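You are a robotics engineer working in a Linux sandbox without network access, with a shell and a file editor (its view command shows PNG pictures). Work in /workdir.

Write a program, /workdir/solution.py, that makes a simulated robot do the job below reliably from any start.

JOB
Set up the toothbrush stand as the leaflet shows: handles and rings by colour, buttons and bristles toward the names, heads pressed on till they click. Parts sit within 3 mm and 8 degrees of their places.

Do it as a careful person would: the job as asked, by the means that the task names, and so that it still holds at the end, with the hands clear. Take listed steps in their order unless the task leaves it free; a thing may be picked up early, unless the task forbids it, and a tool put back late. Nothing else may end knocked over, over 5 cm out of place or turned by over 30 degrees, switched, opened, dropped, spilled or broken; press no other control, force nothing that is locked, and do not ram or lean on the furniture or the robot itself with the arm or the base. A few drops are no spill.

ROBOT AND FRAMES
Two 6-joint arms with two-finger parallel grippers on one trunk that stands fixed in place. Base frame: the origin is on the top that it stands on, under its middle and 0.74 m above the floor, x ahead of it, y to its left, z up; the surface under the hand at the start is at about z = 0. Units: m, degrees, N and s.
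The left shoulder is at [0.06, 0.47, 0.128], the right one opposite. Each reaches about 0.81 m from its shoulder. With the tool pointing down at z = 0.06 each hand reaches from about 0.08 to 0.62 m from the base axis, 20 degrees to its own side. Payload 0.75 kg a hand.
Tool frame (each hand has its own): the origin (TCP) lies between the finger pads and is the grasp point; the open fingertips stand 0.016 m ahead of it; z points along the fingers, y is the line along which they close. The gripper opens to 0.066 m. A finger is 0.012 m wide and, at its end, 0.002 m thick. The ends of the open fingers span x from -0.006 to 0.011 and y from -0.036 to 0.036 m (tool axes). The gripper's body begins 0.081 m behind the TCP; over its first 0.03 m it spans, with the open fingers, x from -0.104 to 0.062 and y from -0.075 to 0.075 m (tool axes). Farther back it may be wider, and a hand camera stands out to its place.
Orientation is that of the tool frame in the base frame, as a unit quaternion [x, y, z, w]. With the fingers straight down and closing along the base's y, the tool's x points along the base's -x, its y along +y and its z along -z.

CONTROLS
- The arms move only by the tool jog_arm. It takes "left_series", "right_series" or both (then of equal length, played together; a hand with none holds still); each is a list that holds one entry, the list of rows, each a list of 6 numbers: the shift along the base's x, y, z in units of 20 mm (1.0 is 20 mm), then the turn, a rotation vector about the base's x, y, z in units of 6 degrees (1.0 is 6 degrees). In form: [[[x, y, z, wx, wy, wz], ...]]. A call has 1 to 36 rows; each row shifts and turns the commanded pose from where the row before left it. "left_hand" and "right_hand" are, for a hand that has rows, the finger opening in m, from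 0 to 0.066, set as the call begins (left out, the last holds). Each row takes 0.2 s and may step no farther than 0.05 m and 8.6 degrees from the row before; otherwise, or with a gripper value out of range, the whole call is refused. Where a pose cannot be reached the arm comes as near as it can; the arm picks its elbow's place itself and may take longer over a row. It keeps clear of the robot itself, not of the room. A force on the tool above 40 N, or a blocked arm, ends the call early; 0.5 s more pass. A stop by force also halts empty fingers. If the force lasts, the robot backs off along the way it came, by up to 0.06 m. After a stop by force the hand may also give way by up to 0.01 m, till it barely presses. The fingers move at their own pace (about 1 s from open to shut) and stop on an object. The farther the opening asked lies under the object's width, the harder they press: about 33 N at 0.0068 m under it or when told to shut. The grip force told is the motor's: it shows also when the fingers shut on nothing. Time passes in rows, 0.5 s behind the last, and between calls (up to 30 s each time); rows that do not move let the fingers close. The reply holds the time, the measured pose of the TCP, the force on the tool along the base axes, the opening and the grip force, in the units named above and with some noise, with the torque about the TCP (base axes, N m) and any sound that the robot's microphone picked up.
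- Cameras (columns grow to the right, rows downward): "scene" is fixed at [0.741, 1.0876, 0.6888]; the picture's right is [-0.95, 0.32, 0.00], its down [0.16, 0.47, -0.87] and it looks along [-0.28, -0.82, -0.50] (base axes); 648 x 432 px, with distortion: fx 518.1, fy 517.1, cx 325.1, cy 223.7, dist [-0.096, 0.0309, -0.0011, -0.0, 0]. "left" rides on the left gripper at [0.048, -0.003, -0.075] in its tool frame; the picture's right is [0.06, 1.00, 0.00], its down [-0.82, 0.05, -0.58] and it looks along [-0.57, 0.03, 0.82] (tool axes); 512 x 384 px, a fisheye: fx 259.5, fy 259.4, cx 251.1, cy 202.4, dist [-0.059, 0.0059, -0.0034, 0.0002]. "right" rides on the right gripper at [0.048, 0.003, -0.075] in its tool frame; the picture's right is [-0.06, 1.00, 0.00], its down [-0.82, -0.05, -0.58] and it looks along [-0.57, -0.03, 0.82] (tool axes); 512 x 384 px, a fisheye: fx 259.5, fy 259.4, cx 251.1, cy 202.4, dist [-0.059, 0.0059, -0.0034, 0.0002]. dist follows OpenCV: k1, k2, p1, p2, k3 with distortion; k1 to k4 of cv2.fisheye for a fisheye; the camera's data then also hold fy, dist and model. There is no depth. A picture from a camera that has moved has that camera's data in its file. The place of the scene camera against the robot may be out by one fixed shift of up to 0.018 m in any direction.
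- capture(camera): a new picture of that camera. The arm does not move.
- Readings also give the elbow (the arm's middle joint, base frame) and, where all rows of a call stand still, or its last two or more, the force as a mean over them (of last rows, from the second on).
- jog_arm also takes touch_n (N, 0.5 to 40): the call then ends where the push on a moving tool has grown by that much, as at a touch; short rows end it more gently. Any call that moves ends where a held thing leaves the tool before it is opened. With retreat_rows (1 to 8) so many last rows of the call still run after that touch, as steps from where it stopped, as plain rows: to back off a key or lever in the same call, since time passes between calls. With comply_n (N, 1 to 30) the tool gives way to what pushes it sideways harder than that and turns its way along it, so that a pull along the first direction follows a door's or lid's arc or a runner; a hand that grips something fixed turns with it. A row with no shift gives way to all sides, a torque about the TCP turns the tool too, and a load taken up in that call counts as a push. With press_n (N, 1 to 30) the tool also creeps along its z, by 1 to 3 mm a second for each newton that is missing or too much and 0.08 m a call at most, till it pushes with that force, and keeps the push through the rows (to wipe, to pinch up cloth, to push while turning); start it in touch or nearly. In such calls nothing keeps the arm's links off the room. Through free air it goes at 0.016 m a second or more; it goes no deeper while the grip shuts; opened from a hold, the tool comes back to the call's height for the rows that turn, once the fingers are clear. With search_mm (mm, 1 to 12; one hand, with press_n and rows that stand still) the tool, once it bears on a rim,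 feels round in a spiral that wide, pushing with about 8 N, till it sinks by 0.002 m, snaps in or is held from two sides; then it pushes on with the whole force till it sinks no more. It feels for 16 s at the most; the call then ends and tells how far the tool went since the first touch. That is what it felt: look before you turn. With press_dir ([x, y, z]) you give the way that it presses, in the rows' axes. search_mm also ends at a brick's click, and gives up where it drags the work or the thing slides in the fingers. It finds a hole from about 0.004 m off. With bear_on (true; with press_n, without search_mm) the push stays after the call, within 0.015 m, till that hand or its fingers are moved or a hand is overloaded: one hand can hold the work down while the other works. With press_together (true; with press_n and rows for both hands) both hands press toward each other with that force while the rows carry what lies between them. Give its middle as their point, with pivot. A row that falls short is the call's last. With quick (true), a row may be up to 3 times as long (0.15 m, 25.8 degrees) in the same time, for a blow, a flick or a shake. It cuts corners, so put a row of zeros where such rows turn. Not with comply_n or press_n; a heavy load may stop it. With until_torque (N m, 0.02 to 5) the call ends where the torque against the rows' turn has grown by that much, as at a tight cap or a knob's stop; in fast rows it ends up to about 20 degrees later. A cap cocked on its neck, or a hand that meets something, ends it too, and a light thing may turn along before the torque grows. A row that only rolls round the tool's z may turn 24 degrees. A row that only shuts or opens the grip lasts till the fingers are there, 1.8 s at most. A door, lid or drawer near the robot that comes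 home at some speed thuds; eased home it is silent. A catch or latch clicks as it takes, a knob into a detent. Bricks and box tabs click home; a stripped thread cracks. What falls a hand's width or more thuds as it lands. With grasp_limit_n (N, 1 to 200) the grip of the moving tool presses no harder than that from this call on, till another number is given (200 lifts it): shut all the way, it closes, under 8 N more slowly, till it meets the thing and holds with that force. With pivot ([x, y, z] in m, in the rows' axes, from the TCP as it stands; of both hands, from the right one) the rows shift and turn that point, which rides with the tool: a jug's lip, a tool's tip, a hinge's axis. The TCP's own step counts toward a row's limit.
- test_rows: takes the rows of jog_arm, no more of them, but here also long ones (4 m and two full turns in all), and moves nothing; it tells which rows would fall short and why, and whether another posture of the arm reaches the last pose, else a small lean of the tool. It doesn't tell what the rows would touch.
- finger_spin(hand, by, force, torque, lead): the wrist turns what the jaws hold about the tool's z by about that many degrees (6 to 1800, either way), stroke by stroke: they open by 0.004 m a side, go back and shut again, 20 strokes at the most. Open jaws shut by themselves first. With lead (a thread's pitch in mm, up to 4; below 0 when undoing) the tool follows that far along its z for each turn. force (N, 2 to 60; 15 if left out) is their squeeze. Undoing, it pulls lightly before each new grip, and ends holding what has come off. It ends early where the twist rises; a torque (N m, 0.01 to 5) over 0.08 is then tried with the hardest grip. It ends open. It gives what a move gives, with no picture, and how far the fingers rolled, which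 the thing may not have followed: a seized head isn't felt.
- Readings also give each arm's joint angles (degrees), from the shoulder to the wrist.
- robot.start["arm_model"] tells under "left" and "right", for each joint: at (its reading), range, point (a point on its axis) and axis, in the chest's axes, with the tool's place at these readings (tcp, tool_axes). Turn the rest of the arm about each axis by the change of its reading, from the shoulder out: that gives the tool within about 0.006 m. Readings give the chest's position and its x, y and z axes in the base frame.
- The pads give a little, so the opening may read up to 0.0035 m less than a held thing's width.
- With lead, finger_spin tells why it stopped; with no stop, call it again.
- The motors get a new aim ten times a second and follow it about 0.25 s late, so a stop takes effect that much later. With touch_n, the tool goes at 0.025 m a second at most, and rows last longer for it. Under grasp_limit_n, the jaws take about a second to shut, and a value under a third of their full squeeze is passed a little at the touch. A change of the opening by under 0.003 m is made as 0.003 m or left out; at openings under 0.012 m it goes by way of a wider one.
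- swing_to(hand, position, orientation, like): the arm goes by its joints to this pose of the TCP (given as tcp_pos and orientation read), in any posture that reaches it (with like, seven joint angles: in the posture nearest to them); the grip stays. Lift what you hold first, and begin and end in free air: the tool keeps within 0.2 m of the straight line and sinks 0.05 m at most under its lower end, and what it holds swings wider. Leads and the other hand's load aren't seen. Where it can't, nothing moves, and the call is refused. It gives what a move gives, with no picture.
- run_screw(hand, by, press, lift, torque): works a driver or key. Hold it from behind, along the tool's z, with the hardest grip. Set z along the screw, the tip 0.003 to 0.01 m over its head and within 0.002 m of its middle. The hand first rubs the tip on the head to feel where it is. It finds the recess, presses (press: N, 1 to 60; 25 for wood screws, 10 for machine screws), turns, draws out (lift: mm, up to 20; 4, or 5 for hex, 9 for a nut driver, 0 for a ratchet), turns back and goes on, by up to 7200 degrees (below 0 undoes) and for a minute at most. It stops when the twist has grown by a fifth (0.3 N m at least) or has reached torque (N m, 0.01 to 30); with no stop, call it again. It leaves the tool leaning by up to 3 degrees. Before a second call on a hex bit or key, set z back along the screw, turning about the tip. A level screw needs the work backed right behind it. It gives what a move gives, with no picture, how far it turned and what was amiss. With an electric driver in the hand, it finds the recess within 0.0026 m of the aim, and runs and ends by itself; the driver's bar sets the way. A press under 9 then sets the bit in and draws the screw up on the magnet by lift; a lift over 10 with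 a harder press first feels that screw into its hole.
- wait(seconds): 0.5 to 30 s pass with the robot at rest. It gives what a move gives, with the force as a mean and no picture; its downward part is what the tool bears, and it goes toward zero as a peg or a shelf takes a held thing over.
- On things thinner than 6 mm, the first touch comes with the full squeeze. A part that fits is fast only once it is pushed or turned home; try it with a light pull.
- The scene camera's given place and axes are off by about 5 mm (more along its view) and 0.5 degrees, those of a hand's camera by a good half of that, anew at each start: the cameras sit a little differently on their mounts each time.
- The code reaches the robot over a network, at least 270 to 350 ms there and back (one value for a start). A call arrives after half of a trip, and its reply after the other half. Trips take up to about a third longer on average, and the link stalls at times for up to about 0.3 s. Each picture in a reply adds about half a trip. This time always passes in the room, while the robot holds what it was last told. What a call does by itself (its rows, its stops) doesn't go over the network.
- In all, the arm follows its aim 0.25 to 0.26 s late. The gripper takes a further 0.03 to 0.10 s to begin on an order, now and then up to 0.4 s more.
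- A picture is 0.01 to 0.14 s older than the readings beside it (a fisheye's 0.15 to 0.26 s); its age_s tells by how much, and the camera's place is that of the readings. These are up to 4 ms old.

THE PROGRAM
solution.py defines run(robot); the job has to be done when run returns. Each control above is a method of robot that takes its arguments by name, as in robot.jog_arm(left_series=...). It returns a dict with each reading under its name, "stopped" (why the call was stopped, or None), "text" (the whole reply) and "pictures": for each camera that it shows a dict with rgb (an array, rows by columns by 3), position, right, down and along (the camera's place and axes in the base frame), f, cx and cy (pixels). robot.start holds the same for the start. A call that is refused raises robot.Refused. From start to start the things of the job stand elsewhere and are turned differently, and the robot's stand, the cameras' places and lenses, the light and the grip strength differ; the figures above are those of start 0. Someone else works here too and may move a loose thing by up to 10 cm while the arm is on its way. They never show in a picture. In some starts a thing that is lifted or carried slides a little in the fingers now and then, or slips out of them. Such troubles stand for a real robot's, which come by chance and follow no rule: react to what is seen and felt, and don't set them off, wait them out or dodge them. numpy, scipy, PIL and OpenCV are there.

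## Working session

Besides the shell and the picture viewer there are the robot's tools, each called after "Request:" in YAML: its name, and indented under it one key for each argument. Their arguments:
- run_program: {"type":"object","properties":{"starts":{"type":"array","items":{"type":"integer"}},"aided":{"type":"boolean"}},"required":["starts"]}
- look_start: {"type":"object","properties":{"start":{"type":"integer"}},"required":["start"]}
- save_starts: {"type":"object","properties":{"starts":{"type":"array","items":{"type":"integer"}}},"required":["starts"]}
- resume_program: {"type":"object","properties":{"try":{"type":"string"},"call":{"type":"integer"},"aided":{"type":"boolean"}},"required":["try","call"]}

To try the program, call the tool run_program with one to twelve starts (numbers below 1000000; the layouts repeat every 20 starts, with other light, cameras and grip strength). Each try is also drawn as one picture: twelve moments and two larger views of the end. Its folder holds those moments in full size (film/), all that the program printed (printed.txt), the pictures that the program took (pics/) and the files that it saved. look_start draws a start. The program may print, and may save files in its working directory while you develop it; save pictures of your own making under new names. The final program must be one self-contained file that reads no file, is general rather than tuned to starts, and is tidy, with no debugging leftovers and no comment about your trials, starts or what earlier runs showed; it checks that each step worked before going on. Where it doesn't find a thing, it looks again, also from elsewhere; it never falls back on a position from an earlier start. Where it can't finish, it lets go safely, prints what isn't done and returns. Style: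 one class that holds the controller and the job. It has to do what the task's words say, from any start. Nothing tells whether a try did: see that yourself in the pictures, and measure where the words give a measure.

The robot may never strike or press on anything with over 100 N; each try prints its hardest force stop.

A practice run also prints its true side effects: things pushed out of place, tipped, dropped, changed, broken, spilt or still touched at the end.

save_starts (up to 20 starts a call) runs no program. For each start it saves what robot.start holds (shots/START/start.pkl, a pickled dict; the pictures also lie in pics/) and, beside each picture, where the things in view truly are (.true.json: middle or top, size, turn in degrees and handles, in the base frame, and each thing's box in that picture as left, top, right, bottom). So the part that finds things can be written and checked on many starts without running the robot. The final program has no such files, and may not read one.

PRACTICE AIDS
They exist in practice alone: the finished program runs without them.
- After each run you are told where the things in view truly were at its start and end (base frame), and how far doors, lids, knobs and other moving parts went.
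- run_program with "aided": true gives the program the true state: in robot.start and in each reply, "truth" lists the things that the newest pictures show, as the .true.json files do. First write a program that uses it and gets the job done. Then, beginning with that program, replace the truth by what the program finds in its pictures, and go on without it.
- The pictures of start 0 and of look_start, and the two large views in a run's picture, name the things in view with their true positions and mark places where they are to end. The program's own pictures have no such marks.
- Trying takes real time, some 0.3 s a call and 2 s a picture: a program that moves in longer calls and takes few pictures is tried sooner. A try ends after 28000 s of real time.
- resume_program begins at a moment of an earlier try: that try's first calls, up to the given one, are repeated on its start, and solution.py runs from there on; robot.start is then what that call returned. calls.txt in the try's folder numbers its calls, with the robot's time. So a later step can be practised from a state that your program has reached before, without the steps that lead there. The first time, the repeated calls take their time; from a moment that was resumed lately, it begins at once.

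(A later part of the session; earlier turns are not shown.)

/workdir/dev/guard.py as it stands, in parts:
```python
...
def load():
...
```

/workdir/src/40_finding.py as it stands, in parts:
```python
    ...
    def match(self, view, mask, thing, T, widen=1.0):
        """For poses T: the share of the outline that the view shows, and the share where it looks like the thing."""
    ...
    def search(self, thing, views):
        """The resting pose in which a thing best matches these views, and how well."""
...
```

```bash
cd /workdir && cat > /tmp/rel.py <<'EOF'
import pickle,numpy as np,glob,re,sys
from scipy.spatial.transform import Rotation as Ro
for run in sorted(glob.glob('runs/02[2-9]_start*')+glob.glob('runs/03*_start*')):
    try: log=pickle.load(open(run+'/log.pkl','rb')); tr=open(run+'/trace.txt').read().split('\n')
    except Exception: continue
    last=None
    for l in tr:
        m=re.match(r'(\d+) \[\d+s\] (set_down|fit_in|let_go) (head\d)',l)
        if not m: continue
        if m[2]!='let_go': last=m[2]; continue
        if last!='set_down': continue
        i=int(m[1]); n,kw,r,_=log[i]; h='left' if 'left_series' in kw else 'right'
        P=[np.array(log[j][2][h+'_tcp_pos']) for j in (i-2,i-1,i,i+1,i+2) if h+'_tcp_pos' in log[j][2]]
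        if len(P)<5: continue
        R=Ro.from_quat(log[i][2][h+'_orientation']).as_matrix()
        def hd(j):
            T=[t for t in log[j][2].get('truth',[]) if t['name'].endswith('head')]
            t=min(T,key=lambda t:np.linalg.norm(np.array(t['centre'])[:2]-P[2][:2]),default=None)
            return t and (round(t['centre'][2]*1e3),t['tilt'])
        print(run[5:],i,h[0],'pitch %2.0f'%np.degrees(np.arccos(-R[2,2])),*[((P[k+1]-P[k])@R*1e3).round(1) for k in range(3)],log[i][2][h+'_ft_force'],hd(i-1),hd(i),hd(i+1),hd(i+2))
EOF
python3 /tmp/rel.py
```

```text
022_start88 442 r pitch 22 [ 0.2 -1.7  2.6] [-0.7 -0.3  0.5] [ 1.7  0.3 -0.2] [-0.6, -3.1, 0.3] (40, 1) (40, 1) (40, 0) (40, 0)
022_start88 523 r pitch 40 [ 1.6 -0.5  4.2] [-0.1 -0.4 -0. ] [ 0.3 -0.4  0.2] [-0.5, -1.1, -1.9] (40, 1) (40, 1) (40, 1) (40, 0)
023_start82 545 l pitch 50 [0.3 0.7 0.6] [0.1 0.  0.1] [-0.3 -0.3  0. ] [-0.6, 3.0, 1.9] (40, 1) (40, 1) (40, 0) (40, 0)
023_start82 622 l pitch 41 [2.5 0.6 4.6] [ 0.   0.1 -0. ] [ 0.9  0.4 -0.3] [0.2, -0.5, 0.7] (40, 0) (40, 0) (40, 0) (40, 0)
023_start85 564 l pitch 20 [ 0.8 -0.1  2.8] [-0.8  0.5 -0.9] [ 0.3 -0.5 -0.1] [1.3, -3.0, 0.4] (40, 1) (41, 1) (40, 0) (40, 0)
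023_start85 651 l pitch 33 [ 0.1  0.  -0.1] [0. 0. 0.] [-1.6  0.2 -2.2] [-2.0, 5.1, -1.0] (40, 5) (40, 5) (6, 91) (6, 91)
023_start85 686 r pitch 59 [3.3 0.1 2.3] [-0.8  0.6 -0.2] [ 0.6 -1.   0.2] [-3.9, -1.2, -1.6] (40, 0) (41, 0) (40, 0) (40, 0)
023_start85 902 l pitch 31 [3.6 0.8 4.4] [ 0.1 -0.1 -0. ] [ 0.1 -0.5  0.1] [4.6, -1.6, 1.5] (41, 4) (41, 4) (40, 0) (40, 0)
023_start85 1070 r pitch 43 [-0.1  0.1  1.4] [-0.1 -0.1  0.1] [-0.2 -0.4  0. ] [2.1, 0.6, -1.1] (33, 137) (33, 136) (14, 91) (14, 91)
023_start92 578 r pitch  6 [-0.5 -1.   5.2] [-0.1  0.   0.1] [ 0.2 -0.2 -0. ] [-0.2, 0.5, -0.3] (40, 0) (40, 0) (40, 0) (40, 0)
024_start85 82 l pitch  6 [ 0.2 -1.   3.9] [ 0.2 -0.2 -0. ] [-0.3 -1.4  0.2] [2.1, -2.1, 3.2] (40, 1) (40, 1) (40, 0) (40, 0)
024_start85 111 l pitch 22 [-0.7  1.1  0.1] [-0.1  0.   0. ] [ 0.2 -0.1  0. ] [-0.4, 1.1, -0.2] (40, 1) (40, 1) (40, 0) (40, 0)
024_start85 146 l pitch 58 [3.5 1.  0.6] [ 0.1 -0.   0.1] [ 0.2  0.1 -0.3] [4.8, -2.2, 1.1] (40, 26) (40, 26) (38, 26) (38, 27)
024_start85 178 l pitch 46 [3.7 1.9 3.3] [-0.7  0.3  0.7] [ 1.1 -0.6 -0.2] [6.0, -13.3, 0.0] (40, 1) (40, 1) (40, 0) (40, 0)
024_start92 73 r pitch 22 [2.5 0.5 6.7] [0. 0. 0.] [ 0.9 -0.2  0.3] [6.4, 9.9, 9.0] (40, 1) (40, 1) (40, 0) (40, 0)
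024_start92 130 r pitch 50 [ 4.6 -1.   4.8] [-0.   0.1  0.1] [ 0.2 -0.9  0. ] [0.5, 2.1, -1.2] (41, 7) (41, 7) (8, 93) (8, 93)
024_start92 182 r pitch 49 [-1.4  0.2  3.9] [0.1 0.1 0. ] [0. 0. 0.] [-0.1, 1.1, 0.3] (40, 0) (40, 0) (40, 0) (40, 0)
025_start101 576 r pitch 13 [ 1.  -0.1  0.9] [ 0.2 -0.1  0.1] [ 1.6 -0.3  1.3] [3.8, 14.1, 1.2] (40, 2) (40, 2) (40, 2) (40, 0)
025_start104 479 l pitch 10 [1.2 0.4 3.2] [-0.1  0.2  0. ] [ 0.3 -0.3  0.1] [3.6, -11.6, 4.3] (40, 2) (40, 1) (40, 0) (40, 0)
025_start104 559 l pitch  9 [ 0.3 -1.3  2.4] [-0.  -0.1 -0.1] [ 0.2 -0.  -0. ] [1.1, -1.0, -0.6] (40, 1) (40, 1) (40, 0) (40, 1)
025_start105 490 l pitch 32 [-0.4 -0.2  3.2] [-0.8 -0.  -0.1] [ 1.1 -1.4  0.1] [1.0, -2.0, -0.7] (40, 1) (41, 1) (40, 0) (40, 0)
025_start105 564 l pitch 39 [ 0.5 -0.8  2.4] [-0.  -0.1 -0.1] [-1.5 -1.1  0. ] [-1.9, 5.3, -1.6] (40, 1) (40, 1) (40, 1) (40, 0)
025_start105 641 l pitch 38 [1.8 0.1 5.2] [-0.3 -0.2 -0.4] [-1.3 -0.8  0.2] [-4.1, 8.5, -1.3] (40, 1) (41, 1) (40, 0) (40, 0)
025_start105 718 l pitch 43 [-0.4  1.   0.7] [-0.2  0.2  0. ] [0.6 0.7 0.1] [0.2, 1.0, 3.2] (40, 2) (40, 2) (40, 0) (40, 0)
025_start112 629 r pitch  8 [-1.   0.1  0.5] [0.  0.1 0.1] [ 0.2  0.1 -0. ] [1.0, 4.9, 0.3] (40, 1) (40, 1) (40, 0) (40, 0)
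025_start112 707 r pitch  8 [0.4 0.  2.5] [ 0.  -0.   0.1] [0. 0. 0.] [1.1, 2.7, 2.5] (40, 0) (40, 0) (40, 0) (40, 0)
027_start126 547 l pitch 21 [ 0.8 -0.2  3.1] [-0.2 -0.1  0.1] [0.2 0.  0. ] [2.6, -6.2, 0.1] (40, 0) (40, 0) (40, 0) (40, 0)
027_start127 490 r pitch 11 [ 0.8 -0.4  4.2] [-0.2 -0.6  0.1] [ 0.1 -0.  -0. ] [3.7, 8.4, 1.7] (40, 0) (40, 0) (40, 0) (40, 0)
027_start127 572 r pitch 15 [ 1.2 -1.6  2.2] [-0.2  0.6 -1.5] [ 0.5 -1.4  0.4] [-5.7, -12.7, -1.4] (40, 2) (42, 2) (40, 0) (40, 0)
027_start129 476 l pitch 40 [1.9 0.4 5.2] [-0.  -0.5 -0.1] [-0.   0.7  0. ] [0.7, -3.3, 0.7] (40, 1) (40, 1) (6, 91) (6, 91)
027_start129 607 l pitch 29 [ 1.1 -0.1  5.1] [-0.6 -0.   0. ] [0.4 0.1 0. ] [2.0, -3.6, 1.0] (40, 0) (40, 0) (40, 0) (40, 1)
027_start129 683 l pitch 19 [-0.1 -0.3  0.4] [-0.7 -0.8  0.4] [0.3 1.1 0.1] [-0.7, 1.6, 0.2] (40, 0) (40, 0) (40, 0) (40, 0)
027_start129 759 l pitch 17 [1.3 0.5 5.2] [-0.3  0.4 -0.1] [ 0.7 -0.3  1.4] [-1.8, 5.8, 0.7] (40, 2) (40, 2) (40, 1) (40, 0)
```

```bash
cd /workdir && sed -n 497,514p runs/027_start129/trace.txt | grep touch | cut -c1-150; python3 - <<'EOF'
import glob,re
# for every head insertion: heights after each light touch
for run in sorted(glob.glob('runs/02[3-9]_start*')):
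    cur=None
    for l in open(run+'/trace.txt'):
        m=re.match(r'(\d+) \[\d+s\] (\w+) ?(\S*)',l)
        if m and m[2]=='feel_in' and m[3].startswith('head'): cur=[]
        elif m and m[2] in('let_go','recover') and cur is not None:
            print(run[5:],' '.join(cur)[:170]); cur=None
        elif cur is not None:
            t=re.search(r'touch F(\d+) aside \[(.*?)\] above (\S+)',l)
            if t: cur.append(('F%s:'%t[1] if t[1]!='0' else '')+'%.0f'%float(t[3]))
            if 'snap' in l: cur.append('SNAP')
EOF
```

```text
      640 touch F0 aside [-1.9 -1.5] above 20.8 lean 0.7 yaw 1.1 miss [-1.9 -1.6  6.3] [5.7, 7.1, 3.2] 0.0099
      641 touch F0 aside [-3.3 -1.9] above 31.5 lean 1.8 yaw 1.2 miss [-1.4 -0.4  7. ] [7.6, 8.7, 3.2] 0.0099
      646 touch F0 aside [-0.2  0.3] above 15.7 lean 1.0 yaw 0.7 miss [-0.4  0.4  1.2] [0.7, 0.9, 3.4] 0.0099
      647 touch F0 aside [0.2 1.7] above 13.5 lean 0.7 yaw 0.8 miss [0.5 1.4 4.8] [6.0, 7.1, 7.9] 0.0099
      648 touch F0 aside [1.5 2. ] above 13.1 lean 0.9 yaw 0.5 miss [1.7 1.7 6.5] [4.2, 7.5, 7.9] 0.0099
      650 touch F8 aside [-1.1 -0.4] above 6.9 lean 1.1 yaw 0.1 miss [-1.  -0.5  0.4] [0.5, 0.7, 6.4] 0.0099
      651 touch F8 aside [-0.1 -0. ] above 6.3 lean 0.7 yaw 1.2 miss [-0.  -0.2  6.4] [3.7, 5.0, 11.9] 0.0099
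      652 touch F12 aside [ 0.4 -0.1] above 5.5 lean 0.7 yaw 0.8 miss [ 0.5 -0.2  6.1] [1.1, 0.6, 13.3] 0.0099
      653 touch F16 aside [0.6 1. ] above 5.0 lean 0.9 yaw 0.4 miss [0.7 0.8 6.5] [1.5, 2.3, 18.9] 0.0099
      654 touch F20 aside [0.  0.3] above 4.5 lean 1.0 yaw 0.4 miss [0.1 0.2 6.5] [-0.8, -0.2, 17.7] 0.0099
      655 touch F24 aside [-0.9 -0.4] above 0.2 lean 0.9 yaw 0.5 miss [-0.8 -0.5  2.2] [4.1, 3.1, 19.2] 0.0099
      656 touch F0 aside [-0.5 -0.1] above 0.5 lean 0.9 yaw 0.5 miss [0.1 0.2 0.2] [4.1, 6.1, 2.5] 0.0099
023_start82 13 12 F8:5 F8:5 F12:4 F16:4 F20:4 F24:3 F28:3 SNAP F32:-1
023_start82 14 8 5 5 F8:4 F12:3 F16:3 F20:3 SNAP F24:-2
023_start82 16 12 10 8 6 6 F8:4 F12:4 F16:3 F20:1 F20:0 SNAP F24:-1
023_start82 16 12 10 7 5 5 F8:4 F12:3 F16:0 SNAP F20:-1
023_start83 16 14 13 12 F8:10 F8:6 F8:6 F12:5 F16:5 F20:4 F24:4 F28:4 SNAP F32:-1
023_start83 15 14 12 11 F8:6 F8:5 F12:5 F16:4 F20:4 F24:4 SNAP F28:-1
023_start83 15 10 9 F8:3 F8:2 F8:2 F12:1 F16:1 F20:0 SNAP F24:-4
023_start83 15 10 9 F8:6 F8:5 F12:5 SNAP F16:1 F16:1
023_start85 20 21 20 23 17 14 13 F8:6 F8:6 F12:6 F16:4 F16:4 F20:4 F24:2 SNAP F24:-0
023_start85 16 13 12 F8:6 F8:5 F8:5 F12:4 F16:3 F20:3 SNAP F24:-1
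023_start85 16 16 22 16 16 24 13 -0 F8:-6 F12:-7 F20:-8
023_start85 
023_start85 21 25 14 14 F8:8 F8:7 F12:5 F12:5 F16:5 SNAP F20:1 F20:1
023_start92 14 12 12 F8:5 F8:5 F12:4 F16:3 F20:3 SNAP F24:-1
023_start92 22 30 16 14 10 7 7 F8:6 F12:5 F16:4 F20:4 SNAP F24:-1
023_start92 15 14 F8:14 F12:14 F16:14 F20:14 F24:14 F28:14 F32:14 F36:14 F40:14 F44:14
025_start101 17 13 12 F8:7 F8:6 F8:6 F12:6 F16:5 F20:5 F24:5 SNAP F28:1 F28:1
025_start101 16 13 12 F8:6 F8:5 F12:4 F16:4 F20:3 SNAP F24:-1
025_start101 13 11 8 8 F8:5 F8:4 F12:4 F16:3 F16:3 SNAP F20:-2
025_start101 15 13 12 F8:6 F8:4 F8:4 F12:4 F16:4 F20:0 SNAP F20:0
025_start104 14 10 10 F8:6 F8:5 F8:4 F12:4 F16:3 SNAP F20:-1
025_start104 13 12 F8:6 F8:4 F8:4 F12:4 F16:4 F20:3 SNAP F24:-1
025_start104 14 10 9 6 6 F8:5 F12:5 F16:5 F20:5 F24:5 SNAP F28:0
025_start104 17 12 10 9 9 F8:8 F12:5 SNAP F12:3 F12:3
025_start105 15 12 12 F8:6 F8:4 F12:4 F16:4 F20:3 F24:3 SNAP F28:-1
025_start105 14 13 F8:7 F8:6 F12:6 F16:6 F20:5 F24:4 SNAP F28:-0
025_start105 15 12 11 F8:5 F8:4 F12:4 F16:3 F20:2 F24:2 SNAP F28:-2
025_start105 16 13 10 10 F8:6 F8:5 F12:5 F16:4 F20:3 SNAP F24:-0
025_start112 14 12 12 F8:6 F8:5 F12:4 F16:4 F20:4 SNAP F24:-1
025_start112 16 11 8 5 5 F8:4 F12:3 F16:3 F20:3 SNAP F24:-2
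025_start112 16 13 13 F8:8 F8:6 F8:5 F12:5 SNAP F16:0 F16:0
025_start112 16 12 12 F8:7 F8:5 F8:5 F12:4 F16:4 F20:4 F24:4 SNAP F28:-1
027_start126 14 11 9 6 6 F8:4 F8:4 F12:1 SNAP F12:-0
027_start126 16 12 13 F8:6 F8:5 F12:4 F16:4 F20:4 SNAP F24:-0
027_start126 17 13 11 10 10 F8:5 F8:4 F12:4 F16:4 SNAP F20:-1
027_start126 16 13 13 F8:8 F8:6 F8:6 F12:5 F16:4 SNAP F20:0 F20:0
027_start127 15 13 11 11 F8:8 F8:8 F12:6 F12:6 F16:6 F20:5 SNAP F24:1 F24:1
027_start127 14 11 12 F8:7 F8:5 F8:5 F12:5 F16:4 F20:4 F24:3 F28:3 F32:3 SNAP F36:-1
027_start127 15 13 10 10 F8:6 F8:5 F8:5 F12:5 F16:4 SNAP F20:0
027_start127 15 10 9 6 6 F8:5 F12:4 SNAP F16:1 F16:-0
027_start129 15 14 21
027_start129 21 32 16 14 13 F8:7 F8:6 F12:6 F16:5 F20:4 SNAP F24:0
027_start129 14 14 F8:6 F8:5 F8:5 F12:4 F16:4 F20:4 F24:3 SNAP F28:-1
027_start129 19 25 14 13 F8:6 F8:5 F8:5 F12:4 F16:4 F20:4 F24:3 SNAP F28:0 F28:-1
027_start130 17 14 14 F8:7 F8:7 F12:6 F16:6 F20:5 F24:5 SNAP F28:0
027_start130 14 13 F8:6 F8:6 F12:5 F16:4 SNAP F20:1 F20:-1
027_start130 14 12 11 6 6 F8:5 F12:5 SNAP F16:-1
027_start130 17 13 13 F8:7 F8:6 F12:6 F16:5 F20:4 F24:4 F28:4 SNAP F32:-0
```

```bash
cd /workdir && cat src/57_tracking.py
```

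```text
    # ------------------------------------------------------------ keeping track of things

    def slides(self, view, part):
        """The likeliest new poses of a held part: turned about the line of the pads, and shifted along their faces."""
        slope = np.stack(np.gradient(cv2.GaussianBlur(view.image, (0, 0), 0.8), axis=(1, 0)), -1)
        across = np.linalg.norm(slope @ about(2, np.arange(8) * np.pi / 8)[:, :2, 0].T.astype(np.float32), axis=2)
        edges = ndimage.maximum_filter(np.clip((across - np.roll(across, 4, -1)) / 4, 0, 1), (3, 3, 1))
        free, tool = 1 - self.hidden_mask(view, part), self.tool(part.hand)
        axis = self.where(part)[:3, 2]
        slip = np.arange(0, SLIP[part.kind], 0.0006)
        down, aside = np.stack(np.meshgrid(np.r_[slip, -slip[1:]], np.arange(-2, 3) * 0.002)).reshape(2, -1)
        shifts, pivot = np.outer(down, axis) + np.outer(aside, np.cross(axis, tool[:3, 1])), PAD - [0, 0, 0.005]
        found = []
        for angle in np.arange(-45, 46, 1.5) * DEG:
            T = tool @ pose(pivot, about(1, angle)) @ pose(-pivot) @ part.T
            eye = carry(inverse(T), view.T[:3, 3])
            points, along = outline(part.kind, eye, 4 * np.linalg.norm(eye) / view.focal[0])[:2]
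            du, dv = (project(view, carry(T, points + 1e-4 * along)) - project(view, carry(T, points))).T
            ways = np.round(np.arctan2(du, -dv) * 8 / np.pi).astype(int) % 8
            uv = project(view, carry(T, points) + shifts[:, None])
            u, v = np.moveaxis(np.round(uv).astype(int).clip(0, np.array(free.shape[::-1]) - 1), -1, 0)
            score = (edges[v, u, ways] * free[v, u]).sum(1) / (free[v, u].sum(1) + 0.2 * len(points) + 1)
            score -= 0.1 * np.abs(angle) + 0.04 * np.abs(down) / SLIP[part.kind] + 20 * np.abs(aside)
            found.append((score.max(), shifted(T, shifts[score.argmax()])))
        return [T for _, T in sorted(found, key=lambda one: -one[0])[:12:2]]

    def find_in_hand(self, view, part):
        """Tells whether a held part has slid between the pads, and notes where to."""
        tool, here, own = self.tool(part.hand), self.where(part), view.name == part.hand
        vague = own and part.kind == 'head'

        def fitted(T, prior):
            fit = self.fit(view, part, T, prior)
            if not fit:
                return 0, T
            T = nudged(T, fit.nudge)
            telling, turned = 0.1 + (fit.normals[:, 1] * own) ** 2 + (not own), np.linalg.norm(np.cross(T[:3, 2], here[:3, 2]))
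            return telling @ fit.good / (telling.sum() + 2) - (0.8 if vague else 0.15) * min(turned, 0.15), T

        unmoved = fitted(here, self.seeming_doubt(view, part))[0]
        part.slid = (unmoved, 0)  # DEV
        if unmoved > (0.45 if vague else 0.7 if own else 0.8) or not (own or unmoved):
            return False
        free = np.kron(np.eye(2), tool[:3, :3]) * SLIDE_IN_HAND
        quality, T = max((fitted(T, free @ free.T) for T in [here] + self.slides(view, part)), key=lambda one: one[0])
        part.slid = (unmoved, quality)  # DEV
        if quality < max(unmoved + (0.18 if own else 0.1), 0.55):
            return False
        part.T, part.unsure = inverse(tool) @ T, True
        self.loosen(part, SLIDE_IN_HAND)
        fit = self.fit(view, part, T, self.seeming_doubt(view, part))
        return bool(fit) and self.absorb(view, part, fit)

    def view_from_side(self, part, *wanted):
        """Has the other hand look at a held part that may have slid: its own hand sees poorly how it leans."""
        if not part.unsure:
            return
        hand, views, fitted = OTHER[part.hand], [], 0
        points = np.tile(carry(self.where(part), np.linspace(0.05, 1, 5)[:, None] * LENGTH[part.kind] * UP), (2, 1))
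        normals = unit(np.repeat([1, -1], 5)[:, None] * self.tool(part.hand)[:3, 1] + 0.3 * UP)
        self.loosen(part, SLIDE_UNSEEN)
        for attempt in range(5):
            before = part.T
            view = self.look(hand, points, (0.14, 0.25 + 0.07 * attempt), views=views, skip=[part],
                             normals=normals if attempt < 3 else None)
            if view:
                views.append(view)
                self.track(view, part, *wanted)
                fitted += part.verdict == FITTED
                settled = np.linalg.norm(gap(before, part.T)[:3]) < 0.0025 and not by_stem(part.kind, inverse(part.T))
                if part.verdict == FITTED and (settled or fitted > 1):
                    break
        part.unsure = False
        self.park(hand)

    def measure(self, view, thing):
        """Observes a thing; if the view does not fit, tries whether it has slid a little."""
        if thing.hand:
            return FITTED if self.find_in_hand(view, thing) else self.observe(view, thing)
        verdict = self.observe(view, thing)
        if verdict in (FITTED, HIDDEN) or thing.kind == 'leaflet':
            return verdict
        kept = self.covariance.copy(), thing.steady
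        for scale in SLACK_IN_STAND.get(thing.kind, (1, 3)) if thing.base is self.stand else (1, 3):
            self.loosen(thing, scale * (SLIDE_IN_SEAT if thing.base and thing.kind != 'ring' else SLIDE_ON_TABLE))
            if self.observe(view, thing, 0.72) == FITTED:
                return FITTED
        self.covariance, thing.steady = kept
        return verdict

    def track(self, view, *wanted):
        """Measures the wanted things and all else that a view shows close by; raises a setback if one is gone."""
        eye = view.T[:3, 3]
        far = [np.linalg.norm(self.where(thing)[:3, 3] - eye) / (0.3 if thing.kind in PROFILES else 0.6) for thing in self.things]
        rank = [(thing.hand != view.name, bool(thing.hand), thing.kind not in SLABS, self.is_worn(thing), thing not in wanted, d)
                for thing, d in zip(self.things, far)]
        for i in sorted(range(len(rank)), key=rank.__getitem__):
            thing = self.things[i]
            thing.verdict = HIDDEN
            if thing.lost or any(base.lost or base.hand for base in self.bases(thing)) or (far[i] > 1 and thing not in wanted):
                continue
            if thing.hand == view.name and thing.kind == 'head' and not thing.unsure:
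                continue
            urgent = thing in wanted or thing.hand or thing.kind in SLABS
            thing.verdict = (self.see_ring if self.is_worn(thing) else self.measure if urgent else self.observe)(view, thing)
            thing.fits += thing.verdict == FITTED
            if thing.verdict == FITTED or (thing.hand and thing.verdict != GONE):
                self.see_facing(view, thing)
            if thing.verdict == GONE and not thing.clicked:
                thing.missed += 3 if thing in wanted and not thing.hand and not self.is_worn(thing) else 1
                thing.unsure = True
            elif thing.verdict == FITTED or (thing.verdict == THERE and not thing.hand):
                thing.missed, thing.excused = 0, False
            if thing.missed > 2 and not thing.hand:
                thing.lost = view.veto = True
        if view.veto:
            self.views = [kept for kept in self.views if kept.veto]
            raise Setback('something is not where it was')

    @staticmethod
    def is_worn(thing):
        return thing.kind == 'ring' and thing.base is thing.holder

    def see_facing(self, view, thing):
        if thing.kind in FACED and tilt_of(self.where(thing)) < 15 * DEG:
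            (self.see_button if thing.kind == 'handle' else self.see_bristles)(view, thing)

    def check(self, hand, *wanted):
        self.track(self.capture(hand), *wanted)

    def features(self, thing):
        """Points of a thing that a view of it should show."""
        if thing.kind == 'stand':
            return carry(thing.T, np.c_[HOLE_X, np.zeros(5), np.full(5, 0.034)])
        if thing.kind in SLABS:
            return carry(thing.T, box_corners(SLABS[thing.kind] * [0.5, 0.5, 1])[1::2] + 0.004 * UP)
        if self.is_worn(thing):
            return self.features(thing.holder)
        return carry(thing.T, np.array([0.35, 0.7, 1.0])[:, None] * LENGTH[thing.kind] * UP)

    def facing_features(self, part):
        """Points and normals of the places where a part may show which way it faces."""
        if part.kind == 'head':
            return carry(part.T, [[0, 0, 0.092], [0, 0, 0.094]]), np.array([UP, UP])
        angles = np.zeros(1) if part.facing else np.arange(0, 360, 45) * DEG
        radial = np.c_[np.sin(angles), -np.cos(angles), 0 * angles]
        return carry(part.T, 0.017 * radial + BUTTON_Z * UP), unit(radial + 0.35 * UP) @ part.T[:3, :3].T

    def hands_for(self, point):
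        return sorted(HANDS, key=lambda hand: abs(np.linalg.norm(point - SHOULDER[hand]) - 0.35))

    def study(self, part):
        """Looks at a part from close by, till two views agree on where it is and which way it faces."""
        views, hands = [], self.hands_for(part.T[:3, 3])
        worn, seated = self.is_worn(part), part.base is part.holder
        unsettled = part.kind == 'ring' and not worn
        for attempt in range(12):
            facing = part.kind in FACED and tilt_of(part.T) < 15 * DEG and part.facing < 2 + seated
            if part.fits > (not worn) and not facing and not unsettled:
                return
            points, normals = self.facing_features(part) if facing and attempt % 4 < 3 else (self.features(part), None)
            view = self.look(hands[attempt // 4 % 2], points, (0.12, 0.2 + 0.01 * attempt), views=views, normals=normals,
                             skip=self.riders(part.holder if worn else part) * (normals is None))
            if view is None:
                continue
            views.append(view)
            self.track(view, part, *[part.holder] * worn)
            if len(views) in (2, 5) and not seated and (unsettled or not part.fits):
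                unsettled = False
                if not self.find(part, views):
                    raise Setback(f'the {part.name} is not where it seemed to be')
                part.fits = sum(self.observe(seen, part) == FITTED for seen in views)
            if facing and part.kind == 'head' and not part.facing and len(views) > 1:
                self.face_head(views, part)
        part.fits += seated and not part.missed and part.holder is not self.stand
        if not part.fits:
            part.lost = True
            raise Setback(f'the {part.name} cannot be made out')

    def confirm(self, thing):
        """Looks whether a thing is still where it was."""
        views = []
        for hand in np.repeat(self.hands_for(thing.T[:3, 3]), 2):
            view = self.look(str(hand), self.features(thing), (0.2, 0.38), views=views)
            if view:
                views.append(view)
                self.track(view, thing)
                if thing.verdict == FITTED:
                    return
        thing.lost = True

    def locate(self):
        """Looks for what is lost: first at what it sat on, then round where it was last, then all over the table."""
        for thing in self.things:
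            if thing.lost and thing.base and not thing.excused and not self.bases(thing)[-1].lost:
                thing.excused = True
                self.confirm(self.bases(thing)[-1])
        for attempt in range(10):
            lost = [thing for thing in self.things if thing.lost and thing not in self.given_up]
            if lost and self.views:
                lowest_lost = [thing for thing in lost if not any(base in lost for base in self.bases(thing))]
                self.find_all(lowest_lost, self.views, 0.02 * attempt)
                lost = [thing for thing in lost if thing.lost]
            self.ceiling = max([HEIGHTS[thing.kind] for thing in lost], default=0)
            if not lost:
                return
            last, points = lost[0].T[:3, 3], self.table_points(0.04)
            close = np.linalg.norm((points - last)[:, :2], axis=1) < 0.1 + 0.04 * attempt
            points = points[close] if attempt < 6 and last[2] > -0.5 and close.any() else self.table_points(0.07)
            for hand in self.hands_for(last)[:1 + (attempt > 1)]:
                view = self.look(hand, points, (0.22, 0.4) if attempt < 4 else (0.3, 0.55), views=self.views)
                if view and not self.stand.lost:
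                    self.observe(view, self.stand)
            if attempt == 2:
                self.capture('scene')
        self.given_up += lost
        self.ceiling = 0

    def survey(self):
        """Lifts the hands, looks the table over from above, and sets both arms by the stand."""
        for hand in HANDS:
            self.fingers(hand, OPEN)
            self.rise(hand, HEIGHTS['leaflet'] + 0.05)
        for hand in HANDS:
            self.park(hand)
            self.fit_fingers(self.capture(hand))
        self.views = []
        self.find_table([self.capture('scene')])
        for attempt in range(6):
            place, score = max((self.search(self.stand, [view]) for view in self.views), key=lambda found: found[1])
            points = self.table_points(0.06)
            points = points[(np.abs(points[:, 1]) < 0.5) & (points[:, 0] > -0.1)]
            if score > FOUND['stand']:
                points = np.vstack([points[np.abs(points[:, 0] - place[0, 3]) < 0.3],
                                    carry(place, np.linspace([-0.16, 0, 0.035], [0.16, 0, 0.035], 40))])
            for hand in HANDS:
                for _ in range(1 if attempt else 3):
                    view = self.look(hand, points, (0.35, 0.6), views=[view for view in self.views if view.name == hand])
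                    if view:
                        self.fit_fingers(view)
            agreed = [view.name for view in self.find_stand(self.views)]
            if all(hand in agreed for hand in HANDS):
                break
        if self.stand.lost:
            raise Setback('the stand cannot be found')
        self.find_table(self.views)
        self.locate()
        heads = [head for head in self.heads if head.base is self.board]
        if sum(carry(inverse(self.board.T), head.T[:3, 3])[0] for head in heads) < 0:
            self.spin(self.board, np.pi, 0)
        for head in heads:
            self.spin(head, yaw_of(self.board.T) - yaw_of(head.T), 10 * DEG)

    def calibrate(self, hand):
        """Looks at the stand from several sides, which tells what is wrong in the arm's readings."""
        self.locate()
        views = []
        for _ in range(4):
            view = self.look(hand, self.features(self.stand), (0.16, 0.3), views=views)
            if view:
                views.append(view)
                self.fit_fingers(view)
                self.track(view, self.stand)
```

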